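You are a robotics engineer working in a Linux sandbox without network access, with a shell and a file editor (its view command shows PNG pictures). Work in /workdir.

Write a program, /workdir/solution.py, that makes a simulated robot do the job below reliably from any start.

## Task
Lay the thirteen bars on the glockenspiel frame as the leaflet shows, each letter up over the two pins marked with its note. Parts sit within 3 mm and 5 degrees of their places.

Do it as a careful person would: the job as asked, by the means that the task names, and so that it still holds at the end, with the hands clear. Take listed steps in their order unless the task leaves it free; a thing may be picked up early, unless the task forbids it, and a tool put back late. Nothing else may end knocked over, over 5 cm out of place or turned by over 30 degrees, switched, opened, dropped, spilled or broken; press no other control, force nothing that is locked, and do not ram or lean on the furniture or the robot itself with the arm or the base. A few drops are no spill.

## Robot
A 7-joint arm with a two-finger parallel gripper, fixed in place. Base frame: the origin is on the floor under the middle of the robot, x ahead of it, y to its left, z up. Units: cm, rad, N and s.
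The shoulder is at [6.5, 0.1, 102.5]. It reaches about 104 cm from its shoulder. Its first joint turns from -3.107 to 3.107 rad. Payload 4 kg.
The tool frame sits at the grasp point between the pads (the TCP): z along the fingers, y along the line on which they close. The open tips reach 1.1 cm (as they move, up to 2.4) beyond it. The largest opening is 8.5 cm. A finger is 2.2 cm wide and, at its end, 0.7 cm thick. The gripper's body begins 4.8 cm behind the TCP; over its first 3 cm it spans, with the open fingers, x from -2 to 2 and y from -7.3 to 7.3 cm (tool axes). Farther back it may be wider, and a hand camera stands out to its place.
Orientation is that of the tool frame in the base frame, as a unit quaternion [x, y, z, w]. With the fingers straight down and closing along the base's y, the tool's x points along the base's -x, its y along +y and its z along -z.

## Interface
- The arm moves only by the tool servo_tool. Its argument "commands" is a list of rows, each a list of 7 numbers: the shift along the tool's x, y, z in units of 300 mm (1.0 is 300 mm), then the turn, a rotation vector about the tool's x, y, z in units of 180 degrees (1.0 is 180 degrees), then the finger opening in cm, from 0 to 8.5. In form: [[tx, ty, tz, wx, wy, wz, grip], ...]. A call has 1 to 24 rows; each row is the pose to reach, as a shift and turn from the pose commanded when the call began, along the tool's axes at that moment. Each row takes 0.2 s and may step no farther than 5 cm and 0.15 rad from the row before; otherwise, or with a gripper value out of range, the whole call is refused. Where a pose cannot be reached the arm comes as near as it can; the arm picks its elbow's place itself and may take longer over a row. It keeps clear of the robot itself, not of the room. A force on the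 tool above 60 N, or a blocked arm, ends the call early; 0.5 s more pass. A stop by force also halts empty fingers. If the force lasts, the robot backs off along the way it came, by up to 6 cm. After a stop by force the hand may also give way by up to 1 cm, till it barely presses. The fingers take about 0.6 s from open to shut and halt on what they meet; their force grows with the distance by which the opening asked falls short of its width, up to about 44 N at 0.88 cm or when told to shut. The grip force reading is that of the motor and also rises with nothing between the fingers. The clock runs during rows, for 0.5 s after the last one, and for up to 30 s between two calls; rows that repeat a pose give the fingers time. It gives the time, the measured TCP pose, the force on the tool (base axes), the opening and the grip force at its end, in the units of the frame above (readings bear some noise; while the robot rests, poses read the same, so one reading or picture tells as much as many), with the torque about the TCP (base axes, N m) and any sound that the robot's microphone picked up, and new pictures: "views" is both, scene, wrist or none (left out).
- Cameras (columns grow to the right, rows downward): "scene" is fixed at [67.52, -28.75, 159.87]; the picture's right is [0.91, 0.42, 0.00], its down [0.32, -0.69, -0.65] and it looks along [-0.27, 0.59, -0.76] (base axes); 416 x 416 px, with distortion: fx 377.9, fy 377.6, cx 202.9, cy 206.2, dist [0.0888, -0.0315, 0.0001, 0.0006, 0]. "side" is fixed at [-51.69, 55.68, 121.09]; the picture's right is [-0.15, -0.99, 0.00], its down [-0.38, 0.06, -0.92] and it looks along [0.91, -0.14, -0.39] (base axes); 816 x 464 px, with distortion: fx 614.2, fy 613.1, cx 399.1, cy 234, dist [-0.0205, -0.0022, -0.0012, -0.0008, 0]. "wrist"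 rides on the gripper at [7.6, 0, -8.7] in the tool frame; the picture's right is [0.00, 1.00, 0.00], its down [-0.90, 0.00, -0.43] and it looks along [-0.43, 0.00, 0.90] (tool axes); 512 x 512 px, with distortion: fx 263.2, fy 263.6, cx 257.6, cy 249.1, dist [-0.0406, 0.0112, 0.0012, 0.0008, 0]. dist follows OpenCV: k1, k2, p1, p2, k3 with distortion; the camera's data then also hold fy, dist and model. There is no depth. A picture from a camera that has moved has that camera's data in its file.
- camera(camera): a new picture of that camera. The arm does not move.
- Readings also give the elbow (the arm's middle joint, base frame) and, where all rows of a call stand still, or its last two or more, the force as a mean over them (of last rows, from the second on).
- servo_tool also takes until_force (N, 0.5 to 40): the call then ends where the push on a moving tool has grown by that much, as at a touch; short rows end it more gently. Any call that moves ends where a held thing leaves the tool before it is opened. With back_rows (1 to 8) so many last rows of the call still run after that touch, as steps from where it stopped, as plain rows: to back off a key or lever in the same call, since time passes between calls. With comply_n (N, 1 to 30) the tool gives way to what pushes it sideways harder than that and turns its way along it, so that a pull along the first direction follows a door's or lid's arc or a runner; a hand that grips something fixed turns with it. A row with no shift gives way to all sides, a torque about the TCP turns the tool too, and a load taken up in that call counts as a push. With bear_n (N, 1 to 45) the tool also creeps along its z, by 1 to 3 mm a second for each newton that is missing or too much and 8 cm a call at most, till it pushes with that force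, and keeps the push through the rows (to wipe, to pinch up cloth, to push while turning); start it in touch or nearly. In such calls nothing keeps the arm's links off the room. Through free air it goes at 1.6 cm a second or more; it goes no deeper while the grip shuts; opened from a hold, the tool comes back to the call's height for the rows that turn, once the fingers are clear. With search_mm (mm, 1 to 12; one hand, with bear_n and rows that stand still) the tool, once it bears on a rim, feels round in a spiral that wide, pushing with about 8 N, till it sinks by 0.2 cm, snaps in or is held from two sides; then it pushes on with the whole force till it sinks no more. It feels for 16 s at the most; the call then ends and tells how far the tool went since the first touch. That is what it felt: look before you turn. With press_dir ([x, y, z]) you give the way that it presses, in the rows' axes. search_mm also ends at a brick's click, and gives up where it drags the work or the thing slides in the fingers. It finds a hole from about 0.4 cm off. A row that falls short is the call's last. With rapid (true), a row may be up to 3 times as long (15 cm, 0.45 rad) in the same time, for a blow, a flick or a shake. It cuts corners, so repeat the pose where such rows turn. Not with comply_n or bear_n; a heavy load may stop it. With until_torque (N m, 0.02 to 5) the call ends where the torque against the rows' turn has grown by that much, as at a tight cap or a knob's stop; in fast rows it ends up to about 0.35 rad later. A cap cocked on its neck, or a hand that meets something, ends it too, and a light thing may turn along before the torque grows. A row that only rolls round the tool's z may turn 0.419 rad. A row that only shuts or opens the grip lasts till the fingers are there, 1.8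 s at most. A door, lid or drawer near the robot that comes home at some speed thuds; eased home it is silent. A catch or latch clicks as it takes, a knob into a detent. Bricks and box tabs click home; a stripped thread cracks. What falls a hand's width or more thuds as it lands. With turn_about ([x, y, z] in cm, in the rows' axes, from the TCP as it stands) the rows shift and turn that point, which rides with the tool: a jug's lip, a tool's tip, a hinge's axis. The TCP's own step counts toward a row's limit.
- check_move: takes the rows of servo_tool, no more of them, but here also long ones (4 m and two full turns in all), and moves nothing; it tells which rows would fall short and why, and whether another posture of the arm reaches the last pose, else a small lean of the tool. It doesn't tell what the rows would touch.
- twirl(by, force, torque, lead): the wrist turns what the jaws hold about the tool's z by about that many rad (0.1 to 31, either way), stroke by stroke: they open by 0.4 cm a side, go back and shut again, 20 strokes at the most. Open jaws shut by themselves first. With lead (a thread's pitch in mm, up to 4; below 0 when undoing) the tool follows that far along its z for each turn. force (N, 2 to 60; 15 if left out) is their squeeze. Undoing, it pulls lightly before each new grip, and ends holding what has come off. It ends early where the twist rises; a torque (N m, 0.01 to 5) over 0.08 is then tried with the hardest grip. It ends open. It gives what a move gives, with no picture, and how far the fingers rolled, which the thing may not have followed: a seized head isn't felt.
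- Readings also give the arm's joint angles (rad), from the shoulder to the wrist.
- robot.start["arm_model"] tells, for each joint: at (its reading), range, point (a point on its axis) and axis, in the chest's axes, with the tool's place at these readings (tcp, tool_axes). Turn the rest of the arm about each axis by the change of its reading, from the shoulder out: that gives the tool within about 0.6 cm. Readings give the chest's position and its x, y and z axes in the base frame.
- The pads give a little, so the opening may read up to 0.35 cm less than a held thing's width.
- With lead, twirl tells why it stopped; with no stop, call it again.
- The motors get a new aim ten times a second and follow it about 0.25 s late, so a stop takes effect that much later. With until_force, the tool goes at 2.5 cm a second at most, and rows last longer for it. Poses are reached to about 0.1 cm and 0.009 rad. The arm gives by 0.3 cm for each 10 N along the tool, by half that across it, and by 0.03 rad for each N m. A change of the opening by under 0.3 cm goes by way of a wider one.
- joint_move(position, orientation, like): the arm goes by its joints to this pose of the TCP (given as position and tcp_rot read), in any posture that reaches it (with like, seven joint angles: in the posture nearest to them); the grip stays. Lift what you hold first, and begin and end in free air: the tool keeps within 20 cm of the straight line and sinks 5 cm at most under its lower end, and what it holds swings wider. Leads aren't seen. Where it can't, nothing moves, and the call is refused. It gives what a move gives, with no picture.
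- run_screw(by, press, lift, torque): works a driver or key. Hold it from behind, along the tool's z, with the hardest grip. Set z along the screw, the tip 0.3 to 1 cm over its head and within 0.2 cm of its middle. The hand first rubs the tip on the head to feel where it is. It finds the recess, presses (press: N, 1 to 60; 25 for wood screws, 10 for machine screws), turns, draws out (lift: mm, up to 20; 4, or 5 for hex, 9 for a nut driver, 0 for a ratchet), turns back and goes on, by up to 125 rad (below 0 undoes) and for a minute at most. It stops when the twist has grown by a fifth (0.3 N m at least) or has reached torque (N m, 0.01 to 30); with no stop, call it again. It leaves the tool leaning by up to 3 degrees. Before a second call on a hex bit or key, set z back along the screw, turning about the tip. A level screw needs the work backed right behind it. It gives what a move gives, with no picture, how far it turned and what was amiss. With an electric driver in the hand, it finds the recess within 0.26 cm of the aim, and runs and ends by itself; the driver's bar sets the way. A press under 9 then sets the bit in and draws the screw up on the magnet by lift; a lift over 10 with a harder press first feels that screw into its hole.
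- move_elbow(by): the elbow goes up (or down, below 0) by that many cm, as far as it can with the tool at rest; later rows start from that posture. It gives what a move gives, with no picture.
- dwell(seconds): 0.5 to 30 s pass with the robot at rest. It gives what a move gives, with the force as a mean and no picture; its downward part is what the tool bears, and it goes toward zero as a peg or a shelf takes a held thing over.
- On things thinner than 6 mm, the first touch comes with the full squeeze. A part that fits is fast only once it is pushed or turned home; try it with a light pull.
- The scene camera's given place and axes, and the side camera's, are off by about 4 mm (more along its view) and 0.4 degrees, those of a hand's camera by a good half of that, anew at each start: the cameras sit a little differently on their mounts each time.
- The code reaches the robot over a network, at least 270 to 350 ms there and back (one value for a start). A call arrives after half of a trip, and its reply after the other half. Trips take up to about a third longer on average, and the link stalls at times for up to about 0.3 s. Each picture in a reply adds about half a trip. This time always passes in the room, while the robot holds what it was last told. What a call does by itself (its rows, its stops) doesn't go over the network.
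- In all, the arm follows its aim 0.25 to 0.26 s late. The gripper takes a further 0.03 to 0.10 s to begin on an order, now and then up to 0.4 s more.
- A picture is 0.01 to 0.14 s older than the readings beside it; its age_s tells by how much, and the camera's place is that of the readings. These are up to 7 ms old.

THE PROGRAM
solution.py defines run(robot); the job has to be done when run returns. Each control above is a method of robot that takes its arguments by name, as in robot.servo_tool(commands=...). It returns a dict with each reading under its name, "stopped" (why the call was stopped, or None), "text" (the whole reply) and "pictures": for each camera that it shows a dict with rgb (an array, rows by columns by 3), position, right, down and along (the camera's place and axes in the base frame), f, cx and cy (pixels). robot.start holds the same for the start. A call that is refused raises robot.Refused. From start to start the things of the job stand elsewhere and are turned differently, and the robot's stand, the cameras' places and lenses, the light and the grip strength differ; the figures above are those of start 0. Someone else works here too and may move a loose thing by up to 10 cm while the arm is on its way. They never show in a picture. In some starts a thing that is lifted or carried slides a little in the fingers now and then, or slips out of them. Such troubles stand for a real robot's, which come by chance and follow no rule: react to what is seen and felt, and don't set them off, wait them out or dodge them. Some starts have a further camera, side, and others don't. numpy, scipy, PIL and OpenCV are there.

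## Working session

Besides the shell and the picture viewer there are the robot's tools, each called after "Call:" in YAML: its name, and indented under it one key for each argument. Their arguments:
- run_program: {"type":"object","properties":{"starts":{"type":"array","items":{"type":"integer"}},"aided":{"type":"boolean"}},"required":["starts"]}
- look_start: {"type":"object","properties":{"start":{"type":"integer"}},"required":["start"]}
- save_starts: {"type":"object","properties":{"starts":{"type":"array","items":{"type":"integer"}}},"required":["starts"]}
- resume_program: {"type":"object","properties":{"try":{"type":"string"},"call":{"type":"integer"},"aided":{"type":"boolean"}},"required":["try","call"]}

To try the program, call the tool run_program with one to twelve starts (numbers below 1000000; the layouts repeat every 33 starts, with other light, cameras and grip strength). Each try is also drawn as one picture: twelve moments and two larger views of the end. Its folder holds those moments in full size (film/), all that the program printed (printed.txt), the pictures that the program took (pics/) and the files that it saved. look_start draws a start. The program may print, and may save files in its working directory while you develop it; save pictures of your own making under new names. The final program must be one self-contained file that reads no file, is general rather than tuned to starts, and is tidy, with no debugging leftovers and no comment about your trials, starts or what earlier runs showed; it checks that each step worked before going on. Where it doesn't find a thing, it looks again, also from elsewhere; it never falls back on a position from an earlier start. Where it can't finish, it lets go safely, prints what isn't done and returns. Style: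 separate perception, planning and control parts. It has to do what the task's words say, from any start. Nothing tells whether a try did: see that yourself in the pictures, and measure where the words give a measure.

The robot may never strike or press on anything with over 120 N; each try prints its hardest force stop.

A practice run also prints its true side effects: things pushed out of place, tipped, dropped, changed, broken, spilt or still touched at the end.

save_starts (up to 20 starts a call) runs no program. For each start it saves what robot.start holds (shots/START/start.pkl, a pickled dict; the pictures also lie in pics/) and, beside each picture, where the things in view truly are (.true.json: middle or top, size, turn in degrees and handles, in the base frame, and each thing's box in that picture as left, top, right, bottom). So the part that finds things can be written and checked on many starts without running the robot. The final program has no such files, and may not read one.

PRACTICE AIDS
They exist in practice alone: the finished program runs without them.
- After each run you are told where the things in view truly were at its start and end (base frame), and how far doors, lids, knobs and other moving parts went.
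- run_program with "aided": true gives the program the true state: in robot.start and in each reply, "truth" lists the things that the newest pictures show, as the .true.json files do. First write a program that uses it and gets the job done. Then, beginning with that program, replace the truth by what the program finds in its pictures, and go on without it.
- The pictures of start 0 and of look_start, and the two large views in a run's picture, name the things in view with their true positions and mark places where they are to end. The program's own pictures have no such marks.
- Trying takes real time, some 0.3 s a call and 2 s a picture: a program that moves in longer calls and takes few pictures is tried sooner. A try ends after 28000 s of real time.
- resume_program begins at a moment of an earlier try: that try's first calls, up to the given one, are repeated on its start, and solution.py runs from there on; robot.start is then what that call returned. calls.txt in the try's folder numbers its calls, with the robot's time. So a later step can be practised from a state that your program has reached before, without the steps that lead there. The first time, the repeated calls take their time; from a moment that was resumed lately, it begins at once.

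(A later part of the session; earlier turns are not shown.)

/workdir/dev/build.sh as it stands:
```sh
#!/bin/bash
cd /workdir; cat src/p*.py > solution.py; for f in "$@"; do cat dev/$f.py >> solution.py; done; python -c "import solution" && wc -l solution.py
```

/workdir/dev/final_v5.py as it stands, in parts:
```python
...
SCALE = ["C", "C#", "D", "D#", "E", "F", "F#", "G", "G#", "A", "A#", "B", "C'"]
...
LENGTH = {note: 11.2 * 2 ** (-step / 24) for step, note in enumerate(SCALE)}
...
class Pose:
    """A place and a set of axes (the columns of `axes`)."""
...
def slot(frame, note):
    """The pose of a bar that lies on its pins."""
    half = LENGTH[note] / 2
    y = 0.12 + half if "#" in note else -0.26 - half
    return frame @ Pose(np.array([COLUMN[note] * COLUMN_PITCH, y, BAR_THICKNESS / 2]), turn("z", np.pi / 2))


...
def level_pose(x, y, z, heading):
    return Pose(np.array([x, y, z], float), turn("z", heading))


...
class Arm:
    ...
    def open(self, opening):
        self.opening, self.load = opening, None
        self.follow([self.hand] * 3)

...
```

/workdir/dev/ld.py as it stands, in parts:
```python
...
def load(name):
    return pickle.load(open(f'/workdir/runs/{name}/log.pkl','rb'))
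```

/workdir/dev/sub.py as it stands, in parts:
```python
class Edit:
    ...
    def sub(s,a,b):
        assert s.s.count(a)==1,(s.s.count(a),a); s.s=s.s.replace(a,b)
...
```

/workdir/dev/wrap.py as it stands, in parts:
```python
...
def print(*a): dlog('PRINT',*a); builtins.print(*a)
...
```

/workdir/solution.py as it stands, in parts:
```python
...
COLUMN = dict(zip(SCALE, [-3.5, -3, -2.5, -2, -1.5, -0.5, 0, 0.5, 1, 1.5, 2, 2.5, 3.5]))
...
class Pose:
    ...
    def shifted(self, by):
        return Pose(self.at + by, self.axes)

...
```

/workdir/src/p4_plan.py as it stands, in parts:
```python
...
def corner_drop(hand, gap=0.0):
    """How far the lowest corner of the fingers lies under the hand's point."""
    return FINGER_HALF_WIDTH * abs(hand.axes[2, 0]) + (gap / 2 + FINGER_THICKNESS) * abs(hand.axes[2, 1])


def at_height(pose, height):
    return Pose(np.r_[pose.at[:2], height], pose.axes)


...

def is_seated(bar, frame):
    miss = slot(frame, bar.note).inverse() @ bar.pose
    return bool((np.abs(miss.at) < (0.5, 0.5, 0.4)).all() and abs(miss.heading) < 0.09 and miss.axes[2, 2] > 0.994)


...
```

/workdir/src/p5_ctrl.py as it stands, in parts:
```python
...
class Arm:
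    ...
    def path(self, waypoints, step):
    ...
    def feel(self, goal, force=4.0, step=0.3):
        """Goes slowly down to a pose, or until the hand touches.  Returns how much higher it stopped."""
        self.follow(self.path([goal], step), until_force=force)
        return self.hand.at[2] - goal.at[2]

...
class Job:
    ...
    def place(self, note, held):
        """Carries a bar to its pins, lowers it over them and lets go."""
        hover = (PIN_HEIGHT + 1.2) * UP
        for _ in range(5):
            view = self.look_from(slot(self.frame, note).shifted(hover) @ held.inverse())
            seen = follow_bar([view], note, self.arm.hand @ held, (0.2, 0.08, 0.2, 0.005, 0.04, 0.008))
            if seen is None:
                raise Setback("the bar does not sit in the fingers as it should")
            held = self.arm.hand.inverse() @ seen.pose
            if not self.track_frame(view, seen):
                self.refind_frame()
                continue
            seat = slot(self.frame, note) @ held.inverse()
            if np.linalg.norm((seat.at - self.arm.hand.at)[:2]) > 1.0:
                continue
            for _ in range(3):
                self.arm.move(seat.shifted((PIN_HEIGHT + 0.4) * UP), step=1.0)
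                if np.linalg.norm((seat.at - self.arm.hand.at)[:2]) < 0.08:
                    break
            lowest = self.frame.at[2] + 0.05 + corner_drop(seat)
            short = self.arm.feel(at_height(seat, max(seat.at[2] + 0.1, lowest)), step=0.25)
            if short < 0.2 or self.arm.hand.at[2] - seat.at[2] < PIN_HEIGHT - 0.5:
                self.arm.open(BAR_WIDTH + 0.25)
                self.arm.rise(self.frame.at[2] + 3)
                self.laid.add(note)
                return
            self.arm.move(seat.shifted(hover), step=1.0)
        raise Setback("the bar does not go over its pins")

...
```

```bash
cd /workdir && dev/build.sh && cp solution.py dev/final_v6.py && rm -rf /tmp/src_v6 && cp -r src /tmp/src_v6 && python3 - <<'P'
import sys; sys.path.insert(0,'dev')
from sub import Edit
with Edit('src/p4_plan.py') as e:
    e.sub('''def is_seated(bar, frame):
''','''def finger_room(frame, note, laid):
    """A shift, within the play of a bar on its pins, that keeps the fingers off a neighbour that is laid."""
    steps = [COLUMN[note] - COLUMN[other] for other in laid]
    return 0.08 * sum(step for step in steps if abs(step) == 1) * frame.axes[:, 0]


def is_seated(bar, frame):
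''')
with Edit('src/p5_ctrl.py') as e:
    e.sub('''            lowest = self.frame.at[2] + 0.05 + corner_drop(seat)
            short = self.arm.feel(at_height(seat, max(seat.at[2] + 0.1, lowest)), step=0.25)
''','''            release = at_height(seat, max(seat.at[2] + 0.1, self.frame.at[2] + 0.05 + corner_drop(seat)))
            short = self.arm.feel(release.shifted(finger_room(self.frame, note, self.laid)), step=0.25)
''')
P
dev/build.sh wrap
```

```text
1493 solution.py
wrote /workdir/src/p4_plan.py
wrote /workdir/src/p5_ctrl.py
1564 solution.py
```

Call:
run_program:
  starts: [20910,323637,29,21011,20001,20708]
  aided: true

```text
start 20910: the program ran to its end; ended at 369 s after 169 calls; force stops 0; side effects: none; picture: runs/040_start20910/film.png
truly, at the start (base frame, cm): natural note bar middle [10.7, 69.1, 77.9], turned -47.0 degrees; sharp note bar middle [16.6, 63.6, 77.9], turned -46.0 degrees; natural note bar middle [70.3, 16.1, 77.9], turned -43.0 degrees; sharp note bar middle [56.4, 28.7, 77.9], turned -42.0 degrees; natural note bar middle [5.2, 74.9, 77.9], turned -47.0 degrees; natural note bar middle [60.2, 25.8, 77.9], turned -45.0 degrees; sharp note bar middle [22.1, 57.7, 77.9], turned -44.0 degrees; natural note bar middle [13.7, 66.4, 77.9], turned -43.0 degrees; sharp note bar middle [66.9, 19.3, 77.9], turned -46.0 degrees; natural note bar middle [53.0, 31.9, 77.9], turned -45.0 degrees; sharp note bar middle [8.0, 72.1, 77.9], turned -44.0 degrees; natural note bar middle [63.6, 22.6, 77.9], turned -42.0 degrees; natural note bar middle [19.2, 60.5, 77.9], turned -47.0 degrees; bar rest middle [13.7, 66.4, 76.8], turned -45.0 degrees; glockenspiel frame middle [46.0, 53.0, 77.9], turned -45.0 degrees
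truly, at the end (base frame, cm): natural note bar middle [34.4, 56.3, 78.8], turned -45.0 degrees; sharp note bar middle [43.6, 63.4, 78.8], turned -45.0 degrees; natural note bar middle [36.8, 54.6, 78.8], turned -45.0 degrees; sharp note bar middle [45.6, 61.1, 78.8], turned -45.0 degrees; natural note bar middle [39.1, 52.6, 78.8], turned -45.0 degrees; natural note bar middle [41.1, 50.7, 78.8], turned -45.0 degrees; sharp note bar middle [49.2, 56.7, 78.8], turned -45.0 degrees; natural note bar middle [43.4, 48.9, 78.8], turned -45.0 degrees; sharp note bar middle [51.3, 54.4, 78.8], turned -45.0 degrees; natural note bar middle [45.6, 47.1, 78.8], turned -45.0 degrees; sharp note bar middle [53.0, 52.2, 78.8], turned -45.0 degrees; natural note bar middle [47.8, 45.1, 78.8], turned -46.0 degrees; natural note bar middle [50.1, 43.1, 78.8], turned -45.0 degrees; glockenspiel frame middle [45.8, 53.2, 77.9], turned -45.0 degrees; drive pedal footswitch middle [64.3, 40.9, 80.6], slid to -0.0 (shut 0.0, open 0.2); drive gain knob middle [68.2, 47.2, 80.3], turned to 135.0 degrees (shut 0.0, open 270.0)
truly, parts that move: drive pedal footswitch slides from 0 (shut) to 2 (open) mm: -0 at the start, -0 to -0 on the way, -0 at the end; drive gain knob turns from 0 (shut) to 270 (open) degrees: 135 at the start, 135 to 135 on the way, 135 at the end; echo pedal footswitch slides from 0 (shut) to 2 (open) mm: -0 at the start, -0 to -0 on the way, -0 at the end; metronome switch turns from -12 (shut) to 12 (open) degrees: -12 at the start, -12 to -12 on the way, -12 at the end; tempo dial turns from 0 (shut) to 270 (open) degrees: 67.5 at the start, 67.5 to 67.5 on the way, 67.5 at the end
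All thirteen bars lie on their pins.

start 323637: the program ran to its end; ended at 361 s after 166 calls; force stops 0; side effects: none; picture: runs/040_start323637/film.png
truly, at the start (base frame, cm): natural note bar middle [16.7, 68.4, 77.9], turned -57.0 degrees; sharp note bar middle [21.6, 62.0, 77.9], turned -56.0 degrees; natural note bar middle [71.2, 10.9, 77.9], turned -44.0 degrees; sharp note bar middle [57.5, 23.8, 77.9], turned -43.0 degrees; natural note bar middle [12.3, 75.2, 77.9], turned -57.0 degrees; natural note bar middle [61.3, 20.9, 77.9], turned -46.0 degrees; sharp note bar middle [26.0, 55.3, 77.9], turned -54.0 degrees; natural note bar middle [19.2, 65.3, 77.9], turned -53.0 degrees; sharp note bar middle [67.9, 14.2, 77.9], turned -47.0 degrees; natural note bar middle [54.2, 27.1, 77.9], turned -46.0 degrees; sharp note bar middle [14.6, 71.9, 77.9], turned -54.0 degrees; natural note bar middle [64.6, 17.6, 77.9], turned -43.0 degrees; natural note bar middle [23.6, 58.6, 77.9], turned -57.0 degrees; glockenspiel frame middle [49.5, 49.5, 77.9], turned -45.0 degrees; bar rest middle [62.7, 19.0, 76.8], turned -45.0 degrees; drive pedal footswitch middle [67.8, 37.4, 80.6], slid to -0.0 (shut 0.0, open 0.2)
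truly, at the end (base frame, cm): natural note bar middle [38.1, 52.9, 78.8], turned -45.0 degrees; sharp note bar middle [47.2, 59.9, 78.8], turned -45.0 degrees; natural note bar middle [40.3, 51.0, 78.8], turned -45.0 degrees; sharp note bar middle [49.1, 57.4, 78.8], turned -45.0 degrees; natural note bar middle [42.6, 49.2, 78.8], turned -45.0 degrees; natural note bar middle [44.7, 47.2, 78.8], turned -45.0 degrees; sharp note bar middle [52.8, 53.2, 78.8], turned -45.0 degrees; natural note bar middle [46.9, 45.3, 78.8], turned -45.0 degrees; sharp note bar middle [54.6, 50.9, 78.8], turned -45.0 degrees; natural note bar middle [49.2, 43.4, 78.8], turned -45.0 degrees; sharp note bar middle [56.6, 48.6, 78.8], turned -45.0 degrees; natural note bar middle [51.5, 41.4, 78.8], turned -45.0 degrees; natural note bar middle [53.6, 39.5, 78.8], turned -46.0 degrees; glockenspiel frame middle [49.3, 49.6, 77.9], turned -45.0 degrees; drive pedal footswitch middle [67.8, 37.4, 80.6], slid to -0.0 (shut 0.0, open 0.2); drive gain knob middle [71.7, 43.7, 80.3], turned to 135.0 degrees (shut 0.0, open 270.0)
truly, parts that move: drive pedal footswitch slides from 0 (shut) to 2 (open) mm: -0 at the start, -0 to -0 on the way, -0 at the end; drive gain knob turns from 0 (shut) to 270 (open) degrees: 135 at the start, 135 to 135 on the way, 135 at the end; echo pedal footswitch slides from 0 (shut) to 2 (open) mm: -0 at the start, -0 to -0 on the way, -0 at the end; metronome switch turns from -12 (shut) to 12 (open) degrees: -12 at the start, -12 to -12 on the way, -12 at the end; tempo dial turns from 0 (shut) to 270 (open) degrees: 67.5 at the start, 67.5 to 67.5 on the way, 67.5 at the end
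All thirteen bars lie on their pins.

start 29: the program ran to its end; ended at 383 s after 175 calls; force stops 0; side effects: none; picture: runs/040_start29/film.png
truly, at the start (base frame, cm): natural note bar middle [22.1, 65.7, 77.9], turned -46.0 degrees; sharp note bar middle [28.2, 60.4, 77.9], turned -44.0 degrees; natural note bar middle [82.0, 9.8, 77.9], turned -34.0 degrees; sharp note bar middle [66.2, 20.1, 77.9], turned -33.0 degrees; natural note bar middle [16.5, 71.5, 77.9], turned -46.0 degrees; natural note bar middle [70.4, 17.9, 77.9], turned -36.0 degrees; sharp note bar middle [33.9, 54.7, 77.9], turned -43.0 degrees; natural note bar middle [25.3, 63.2, 77.9], turned -41.0 degrees; sharp note bar middle [78.1, 12.5, 77.9], turned -37.0 degrees; natural note bar middle [62.4, 22.7, 77.9], turned -36.0 degrees; sharp note bar middle [19.4, 68.7, 77.9], turned -43.0 degrees; natural note bar middle [74.3, 15.2, 77.9], turned -33.0 degrees; natural note bar middle [30.9, 57.4, 77.9], turned -46.0 degrees; bar rest middle [25.3, 63.2, 76.8], turned -43.0 degrees
truly, at the end (base frame, cm): natural note bar middle [45.2, 52.8, 78.8], turned -45.0 degrees; sharp note bar middle [54.3, 59.8, 78.8], turned -45.0 degrees; natural note bar middle [47.5, 51.0, 78.8], turned -45.0 degrees; sharp note bar middle [56.3, 57.4, 78.8], turned -45.0 degrees; natural note bar middle [49.7, 49.2, 78.8], turned -45.0 degrees; natural note bar middle [51.9, 47.2, 78.8], turned -45.0 degrees; sharp note bar middle [59.8, 53.0, 78.8], turned -45.0 degrees; natural note bar middle [54.2, 45.2, 78.8], turned -45.0 degrees; sharp note bar middle [61.8, 50.7, 78.8], turned -45.0 degrees; natural note bar middle [56.3, 43.5, 78.8], turned -45.0 degrees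; sharp note bar middle [63.8, 48.5, 78.8], turned -45.0 degrees; natural note bar middle [58.6, 41.5, 78.8], turned -45.0 degrees; natural note bar middle [60.8, 39.4, 78.8], turned -45.0 degrees; glockenspiel frame middle [56.5, 49.6, 77.9], turned -45.0 degrees; drive pedal footswitch middle [74.9, 37.4, 80.6], slid to -0.0 (shut 0.0, open 0.2); drive gain knob middle [78.8, 43.7, 80.3], turned to 135.0 degrees (shut 0.0, open 270.0)
truly, parts that move: drive pedal footswitch slides from 0 (shut) to 2 (open) mm: -0 at the start, -0 to -0 on the way, -0 at the end; drive gain knob turns from 0 (shut) to 270 (open) degrees: 135 at the start, 135 to 135 on the way, 135 at the end; echo pedal footswitch slides from 0 (shut) to 2 (open) mm: -0 at the start, -0 to -0 on the way, -0 at the end; metronome switch turns from -12 (shut) to 12 (open) degrees: -12 at the start, -12 to -12 on the way, -12 at the end; tempo dial turns from 0 (shut) to 270 (open) degrees: 67.5 at the start, 67.5 to 67.5 on the way, 67.5 at the end
All thirteen bars lie on their pins.

start 21011: the program ran to its end; ended at 345 s after 161 calls; force stops 0; side effects: none; picture: runs/040_start21011/film.png
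truly, at the start (base frame, cm): natural note bar middle [5.5, 61.5, 77.9], turned -42.0 degrees; sharp note bar middle [11.9, 56.6, 77.9], turned -41.0 degrees; natural note bar middle [61.7, 8.7, 77.9], turned -44.0 degrees; sharp note bar middle [47.8, 21.4, 77.9], turned -42.0 degrees; natural note bar middle [-0.5, 66.9, 77.9], turned -42.0 degrees; natural note bar middle [51.6, 18.6, 77.9], turned -45.0 degrees; sharp note bar middle [17.8, 51.2, 77.9], turned -39.0 degrees; natural note bar middle [8.8, 59.2, 77.9], turned -38.0 degrees; sharp note bar middle [58.3, 12.0, 77.9], turned -47.0 degrees; natural note bar middle [44.4, 24.7, 77.9], turned -45.0 degrees; sharp note bar middle [2.6, 64.3, 77.9], turned -39.0 degrees; natural note bar middle [54.9, 15.3, 77.9], turned -42.0 degrees; natural note bar middle [14.7, 53.8, 77.9], turned -42.0 degrees; bar rest middle [53.1, 16.7, 76.8], turned -44.0 degrees; echo pedal footswitch middle [65.7, 25.4, 80.6], slid to -0.0 (shut 0.0, open 0.2); drive pedal footswitch middle [57.2, 33.9, 80.6], slid to -0.0 (shut 0.0, open 0.2)
truly, at the end (base frame, cm): natural note bar middle [27.4, 49.3, 78.8], turned -45.0 degrees; sharp note bar middle [36.6, 56.4, 78.8], turned -45.0 degrees; natural note bar middle [29.7, 47.5, 78.8], turned -45.0 degrees; sharp note bar middle [38.4, 53.9, 78.8], turned -45.0 degrees; natural note bar middle [31.9, 45.7, 78.8], turned -45.0 degrees; natural note bar middle [34.0, 43.7, 78.8], turned -45.0 degrees; sharp note bar middle [42.1, 49.7, 78.8], turned -45.0 degrees; natural note bar middle [36.3, 41.9, 78.8], turned -45.0 degrees; sharp note bar middle [44.0, 47.5, 78.8], turned -45.0 degrees; natural note bar middle [38.7, 39.9, 78.8], turned -45.0 degrees; sharp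 note bar middle [46.0, 45.2, 78.8], turned -44.0 degrees; natural note bar middle [40.8, 38.0, 78.8], turned -45.0 degrees; natural note bar middle [43.0, 36.0, 78.8], turned -45.0 degrees; glockenspiel frame middle [38.7, 46.2, 77.9], turned -45.0 degrees; drive pedal footswitch middle [57.2, 33.9, 80.6], slid to -0.0 (shut 0.0, open 0.2); drive gain knob middle [61.1, 40.2, 80.3], turned to 135.0 degrees (shut 0.0, open 270.0)
truly, parts that move: echo pedal footswitch slides from 0 (shut) to 2 (open) mm: -0 at the start, -0 to -0 on the way, -0 at the end; drive pedal footswitch slides from 0 (shut) to 2 (open) mm: -0 at the start, -0 to -0 on the way, -0 at the end; drive gain knob turns from 0 (shut) to 270 (open) degrees: 135 at the start, 135 to 135 on the way, 135 at the end; metronome switch turns from -12 (shut) to 12 (open) degrees: -12 at the start, -12 to -12 on the way, -12 at the end; tempo dial turns from 0 (shut) to 270 (open) degrees: 67.5 at the start, 67.5 to 67.5 on the way, 67.5 at the end
All thirteen bars lie on their pins.

start 20001: the program ran to its end; ended at 365 s after 166 calls; force stops 0; side effects: none; picture: runs/040_start20001/film.png
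truly, at the start (base frame, cm): natural note bar middle [16.0, 65.8, 77.9], turned -48.0 degrees; sharp note bar middle [21.8, 60.2, 77.9], turned -47.0 degrees; natural note bar middle [74.0, 9.8, 77.9], turned -45.0 degrees; sharp note bar middle [60.5, 22.9, 77.9], turned -44.0 degrees; natural note bar middle [10.7, 71.8, 77.9], turned -48.0 degrees; natural note bar middle [64.2, 19.9, 77.9], turned -47.0 degrees; sharp note bar middle [27.2, 54.1, 77.9], turned -45.0 degrees; natural note bar middle [19.1, 63.1, 77.9], turned -44.0 degrees; sharp note bar middle [70.8, 13.2, 77.9], turned -48.0 degrees; natural note bar middle [57.2, 26.2, 77.9], turned -46.0 degrees; sharp note bar middle [13.5, 68.9, 77.9], turned -45.0 degrees; natural note bar middle [67.5, 16.5, 77.9], turned -44.0 degrees; natural note bar middle [24.4, 57.1, 77.9], turned -48.0 degrees; bar rest middle [65.6, 18.0, 76.8], turned -46.0 degrees
truly, at the end (base frame, cm): natural note bar middle [38.0, 52.8, 78.8], turned -45.0 degrees; sharp note bar middle [47.1, 59.8, 78.8], turned -45.0 degrees; natural note bar middle [40.3, 51.0, 78.8], turned -45.0 degrees; sharp note bar middle [49.0, 57.4, 78.8], turned -45.0 degrees; natural note bar middle [42.6, 49.2, 78.8], turned -45.0 degrees; natural note bar middle [44.9, 47.1, 78.8], turned -45.0 degrees; sharp note bar middle [52.7, 53.2, 78.8], turned -45.0 degrees; natural note bar middle [47.0, 45.4, 78.8], turned -45.0 degrees; sharp note bar middle [54.7, 51.0, 78.8], turned -45.0 degrees; natural note bar middle [49.2, 43.5, 78.8], turned -45.0 degrees; sharp note bar middle [56.5, 48.6, 78.8], turned -46.0 degrees; natural note bar middle [51.4, 41.6, 78.8], turned -45.0 degrees; natural note bar middle [53.6, 39.5, 78.8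], turned -45.0 degrees; glockenspiel frame middle [49.3, 49.7, 77.9], turned -45.0 degrees; drive pedal footswitch middle [67.8, 37.4, 80.6], slid to -0.0 (shut 0.0, open 0.2); drive gain knob middle [71.7, 43.7, 80.3], turned to 135.0 degrees (shut 0.0, open 270.0)
truly, parts that move: drive pedal footswitch slides from 0 (shut) to 2 (open) mm: -0 at the start, -0 to -0 on the way, -0 at the end; drive gain knob turns from 0 (shut) to 270 (open) degrees: 135 at the start, 135 to 135 on the way, 135 at the end; echo pedal footswitch slides from 0 (shut) to 2 (open) mm: -0 at the start, -0 to -0 on the way, -0 at the end; metronome switch turns from -12 (shut) to 12 (open) degrees: -12 at the start, -12 to -12 on the way, -12 at the end; tempo dial turns from 0 (shut) to 270 (open) degrees: 67.5 at the start, 67.5 to 67.5 on the way, 67.5 at the end
All thirteen bars lie on their pins.

start 20708: the program ran to its end; ended at 366 s after 170 calls; force stops 0; side effects: none; picture: runs/040_start20708/film.png
truly, at the start (base frame, cm): natural note bar middle [10.4, 58.9, 77.9], turned -57.0 degrees; sharp note bar middle [15.3, 52.4, 77.9], turned -55.0 degrees; natural note bar middle [70.7, 2.2, 77.9], turned -36.0 degrees; sharp note bar middle [55.3, 13.0, 77.9], turned -35.0 degrees; natural note bar middle [6.0, 65.6, 77.9], turned -57.0 degrees; natural note bar middle [59.4, 10.6, 77.9], turned -38.0 degrees; sharp note bar middle [19.7, 45.7, 77.9], turned -54.0 degrees; natural note bar middle [13.0, 55.7, 77.9], turned -52.0 degrees; sharp note bar middle [67.0, 5.0, 77.9], turned -39.0 degrees; natural note bar middle [51.5, 15.8, 77.9], turned -38.0 degrees; sharp note bar middle [8.3, 62.3, 77.9], turned -54.0 degrees; natural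 note bar middle [63.2, 7.8, 77.9], turned -35.0 degrees; natural note bar middle [17.4, 49.0, 77.9], turned -57.0 degrees; bar rest middle [13.0, 55.7, 76.8], turned -55.0 degrees
truly, at the end (base frame, cm): natural note bar middle [31.0, 45.8, 78.8], turned -45.0 degrees; sharp note bar middle [40.2, 52.9, 78.8], turned -45.0 degrees; natural note bar middle [33.3, 43.9, 78.8], turned -45.0 degrees; sharp note bar middle [42.0, 50.4, 78.8], turned -45.0 degrees; natural note bar middle [35.5, 42.1, 78.8], turned -45.0 degrees; natural note bar middle [37.7, 40.2, 78.8], turned -45.0 degrees; sharp note bar middle [45.8, 46.2, 78.8], turned -45.0 degrees; natural note bar middle [39.8, 38.3, 78.8], turned -45.0 degrees; sharp note bar middle [47.5, 43.8, 78.8], turned -45.0 degrees; natural note bar middle [42.1, 36.3, 78.8], turned -45.0 degrees; sharp note bar middle [49.4, 41.5, 78.8], turned -45.0 degrees; natural note bar middle [44.2, 34.5, 78.8], turned -45.0 degrees; natural note bar middle [46.6, 32.5, 78.8], turned -45.0 degrees; glockenspiel frame middle [42.2, 42.6, 77.9], turned -45.0 degrees; drive pedal footswitch middle [60.7, 30.3, 80.6], slid to -0.0 (shut 0.0, open 0.2); drive gain knob middle [64.6, 36.6, 80.3], turned to 135.0 degrees (shut 0.0, open 270.0)
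truly, parts that move: drive pedal footswitch slides from 0 (shut) to 2 (open) mm: -0 at the start, -0 to -0 on the way, -0 at the end; drive gain knob turns from 0 (shut) to 270 (open) degrees: 135 at the start, 135 to 135 on the way, 135 at the end; metronome switch turns from -12 (shut) to 12 (open) degrees: -12 at the start, -12 to -12 on the way, -12 at the end; tempo dial turns from 0 (shut) to 270 (open) degrees: 67.5 at the start, 67.5 to 67.5 on the way, 67.5 at the end; echo pedal footswitch slides from 0 (shut) to 2 (open) mm: -0 at the start, -0 to -0 on the way, -0 at the end
All thirteen bars lie on their pins.
```

```bash
cd /workdir && N=$(ls runs | tail -1 | cut -d_ -f1); echo $N; grep -h STOP runs/${N}_*/log.txt | cut -c1-150; python dev/endcheck.py "${N}_*"; python /tmp/lat.py "${N}_*" | head -6
```

```text
040
   #127 advance/place/feel STOP stopped in row 4: the force on the tool changed by as much a [39.96 38.2  80.95] [0.0, 0.1, 0.2] 2.01
   #76 advance/pick/feel STOP stopped in row 8: the force on the tool changed by as much a [22.17 65.47 79.92] [-0.6, -0.3, -0.1] 3.2
   #142 advance/place/feel STOP stopped in row 4: the force on the tool changed by as much a [56.56 43.3  81.55] [-1.0, -0.2, 0.8] 1.99
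040_start20001 worst 0.24 mean [0.02 0.09 0.  ] creep [-0.28 -0.    0.  ]
040_start20708 worst 0.31 mean [0.01 0.14 0.  ] creep [-0.28  0.    0.  ]
040_start20910 worst 0.22 mean [-0.04  0.09  0.  ] creep [-0.28 -0.    0.  ]
040_start21011 worst 0.17 mean [-0.01  0.08  0.  ] creep [-0.28  0.    0.  ]
040_start29 worst 0.24 mean [-0.03  0.09  0.  ] creep [-0.14 -0.    0.  ]
040_start323637 worst 0.29 mean [-0.03  0.16  0.  ] creep [-0.21 -0.07  0.  ]
C# 6 [ 0.    0.    0.07 -0.01  0.06  0.    0.04 -0.  ]
D# 6 [-0.04  0.01  0.03 -0.01  0.07  0.02  0.1   0.03]
F# 6 [ 0.    0.    0.01 -0.   -0.   -0.    0.03 -0.03]
G# 6 [-0.06 -0.01  0.01  0.01  0.04  0.01 -0.02 -0.03]
A# 6 [ 0.01  0.01  0.07  0.    0.07  0.01  0.12 -0.07]
C 6 [ 0.    0.    0.   -0.04 -0.   -0.03  0.01 -0.04]
D 6 [-0.04 -0.01  0.05  0.02  0.07  0.05  0.1  -0.  ]
E 6 [-0.01  0.01  0.07  0.05  0.07  0.04  0.04  0.07]
F 6 [-0.01 -0.01  0.04  0.04  0.06  0.04  0.08 -0.  ]
G 6 [-0.06  0.01  0.04  0.02  0.05  0.02  0.07  0.09]
A 6 [-0.01 -0.01  0.06  0.    0.07  0.    0.08 -0.01]
B 6 [-0.04 -0.01  0.02  0.    0.    0.01  0.03 -0.02]
C' 6 [0.   0.   0.08 0.01 0.1  0.03 0.1  0.  ]
hand drift feel/open/rise [ 0.04  0.01  0.05  0.02  0.06 -0.  ] [0.08 0.08 0.09 0.08 0.11 0.1 ]
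free 18 Fx hover/feel/open/rise, gap, gap, x, z, moved
  [-0.1   0.03  0.25 -0.2   2.26  2.26 -0.    0.16  0.01] 
  [0.49 0.65 0.43 0.4  0.03 0.03 0.08 0.18 0.02]
neighbour 60 Fx hover/feel/open/rise, gap, gap, x, z, moved
  [-0.03 -0.42  0.    0.07  2.26  2.26  0.05  0.13 -0.02] 
  [0.49 0.69 0.53 0.49 0.03 0.03 0.11 0.13 0.05]
```

```bash
cd /workdir && cat > /tmp/off.py <<'P'
import pickle,numpy as np,glob,sys
sys.path.insert(0,'/workdir/dev')
from final_v5 import *
np.set_printoptions(precision=3,suppress=True,linewidth=200)
def note_of(t): return min(SCALE,key=lambda n:abs(LENGTH[n]-max(t['size']))+9*(('#' in n)!=('sharp' in t['name'])))
O=[];B=[];E=[]
for pat in sys.argv[1:]:
  for f in sorted(glob.glob(f'/workdir/runs/{pat}/log.pkl')):
    R=pickle.load(open(f,'rb')); T={}; o=[]
    for i,r in enumerate(R):
        for t in r.get('truth') or []:
            if 'note bar' in t['name']: T[note_of(t)]=t
            elif 'frame' in t['name']:
                T['frame']=t
                if 20<i<len(R)-1: fr=Pose(*R[i+1]['frame']); o.append((fr.at-t['centre'])@fr.axes)
    O.append(np.mean(o,0))
    fr=level_pose(*T['frame']['centre'][:2],78.55,Pose(*R[-1]['frame']).heading)
    E.append([((T[n]['centre']-slot(fr,n).at)@fr.axes)[:2] for n in SCALE])
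O=np.array(O);E=np.array(E)
print(T['frame'])
print('pin-and-rail fit minus true middle',O.mean(0),O.std(0))
print('bars minus slots, per note\n',E.mean(0).T)
C=E-[0,O.mean(0)[1]]; d=np.linalg.norm(C,axis=2)
print('after origin offset: std',C.reshape(-1,2).std(0),'max per axis',np.abs(C).max((0,1)),'worst per run',d.max(1).round(2))
P
python /tmp/off.py '036_*' '039_*' '040_*'
```

```text
{'name': 'glockenspiel frame', 'centre': [49.3, 49.6, 77.9], 'size': [25.6, 22.8, 3.9], 'yaw': -45.0, 'tilt': 0, 'foot_top_z': [76.0, 79.9]}
pin-and-rail fit minus true middle [0.028 0.068 0.659] [0.078 0.066 0.045]
bars minus slots, per note
 [[-0.026 -0.045 -0.022  0.087 -0.05  -0.048 -0.057 -0.047 -0.051 -0.071  0.04  -0.073  0.038]
 [ 0.074  0.067  0.088  0.061  0.093  0.096  0.072  0.091  0.092  0.088  0.111  0.096  0.106]]
after origin offset: std [0.079 0.074] max per axis [0.209 0.213] worst per run [0.25 0.17 0.17 0.17 0.17 0.2  0.19 0.17 0.19 0.18 0.19 0.25 0.16 0.15 0.13 0.17 0.22 0.2  0.17 0.17 0.18 0.23]
```

```bash
cd /workdir && dev/build.sh && cp solution.py dev/final_v7.py && awk 'length>120' solution.py; grep -c "truth\|pickle\|imwrite" solution.py; diff dev/final_v5.py solution.py | grep '^>' | cut -c1-125
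```

```text
1499 solution.py
0
> EASY_REACH = 67.5                         # this far out, the hand can still level a bar that has tipped in it
> EASY_POSTURE = (0.3, 0, 1.5, 0, 1.3, 0)   # the joints after the first, with the elbow up and the hand down
> def finger_room(frame, note, laid):
>     """A shift, within the play of a bar on its pins, that keeps the fingers off a neighbour that is laid."""
>     steps = [COLUMN[note] - COLUMN[other] for other in laid]
>     return 0.08 * sum(step for step in steps if abs(step) == 1) * frame.axes[:, 0]
> 
> 
>     def stretch(self, hand):
>         """How far the wrist is from the shoulder."""
>         return np.linalg.norm(hand.at - WRIST_TO_TIP * hand.axes[:, 2] - self.shoulder)
> 
>         return (WRIST_REACH[0] + spare < self.stretch(hand) < WRIST_REACH[1]
>     def lookout(self, bearing, lean=0.0):
>         """The hand in free air, high over the near side of the desk and looking out along a bearing."""
>         height = USUAL_DESK_HEIGHT + 28 - self.shoulder[2]
>         return Pose(self.shoulder + turn("z", bearing) @ [40, 0, height], hand_axes(bearing, lean))
> 
>                 cost += 0.06 * direct * max(self.stretch(final) - EASY_REACH, 0)
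>     def change_posture(self, goal, joints):
>         """Goes to a pose by the joints, into the posture nearest to these angles."""
>         self.take(self.call(self.robot.joint_move, position=goal.outer(-TIP_LENGTH * UP).tolist(),
>                             orientation=Rotation.from_matrix(goal.axes).as_quat().tolist(), like=joints.tolist()))
>         if not self.is_at(goal, 1.5):
>             raise Setback("the arm did not change its posture")
> 
>     def untwist(self):
>         """Brings the arm into its easy posture if it is twisted so far that a joint might come to its end."""
>         bearing = self.planner.bearing(self.arm.hand.at)
>         easy, lookout = np.r_[bearing, EASY_POSTURE], self.planner.lookout(bearing)
>         if np.abs(self.arm.reply["joint angles"] - easy)[[0, 2, 4]].max() > 1.3:
>             with reporting("untwisting the arm"):
>                 self.arm.rise(lookout.at[2])
>                 self.arm.change_posture(lookout, easy)
> 
>             self.untwist()
>             with reporting("looking for the frame"):
>                 if bearing is not None:
>                     self.arm.move(self.planner.lookout(bearing, lean=0.3), look=True)
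>                 views = [self.arm.view(camera) for camera in self.cameras]
>                 self.frame, score = max((search_frame(view, middle, 90) for view in views), key=lambda found: found[1])
>                 if score > 0.45 and self.measure_frame():
>                     return find_rests(views, self.frame.shifted((MAT_HEIGHT - FELT_HEIGHT) * UP), 55)
>             release = at_height(seat, max(seat.at[2] + 0.1, self.frame.at[2] + 0.05 + corner_drop(seat)))
>             short = self.arm.feel(release.shifted(finger_room(self.frame, note, self.laid)), step=0.25)
>         self.untwist()
```

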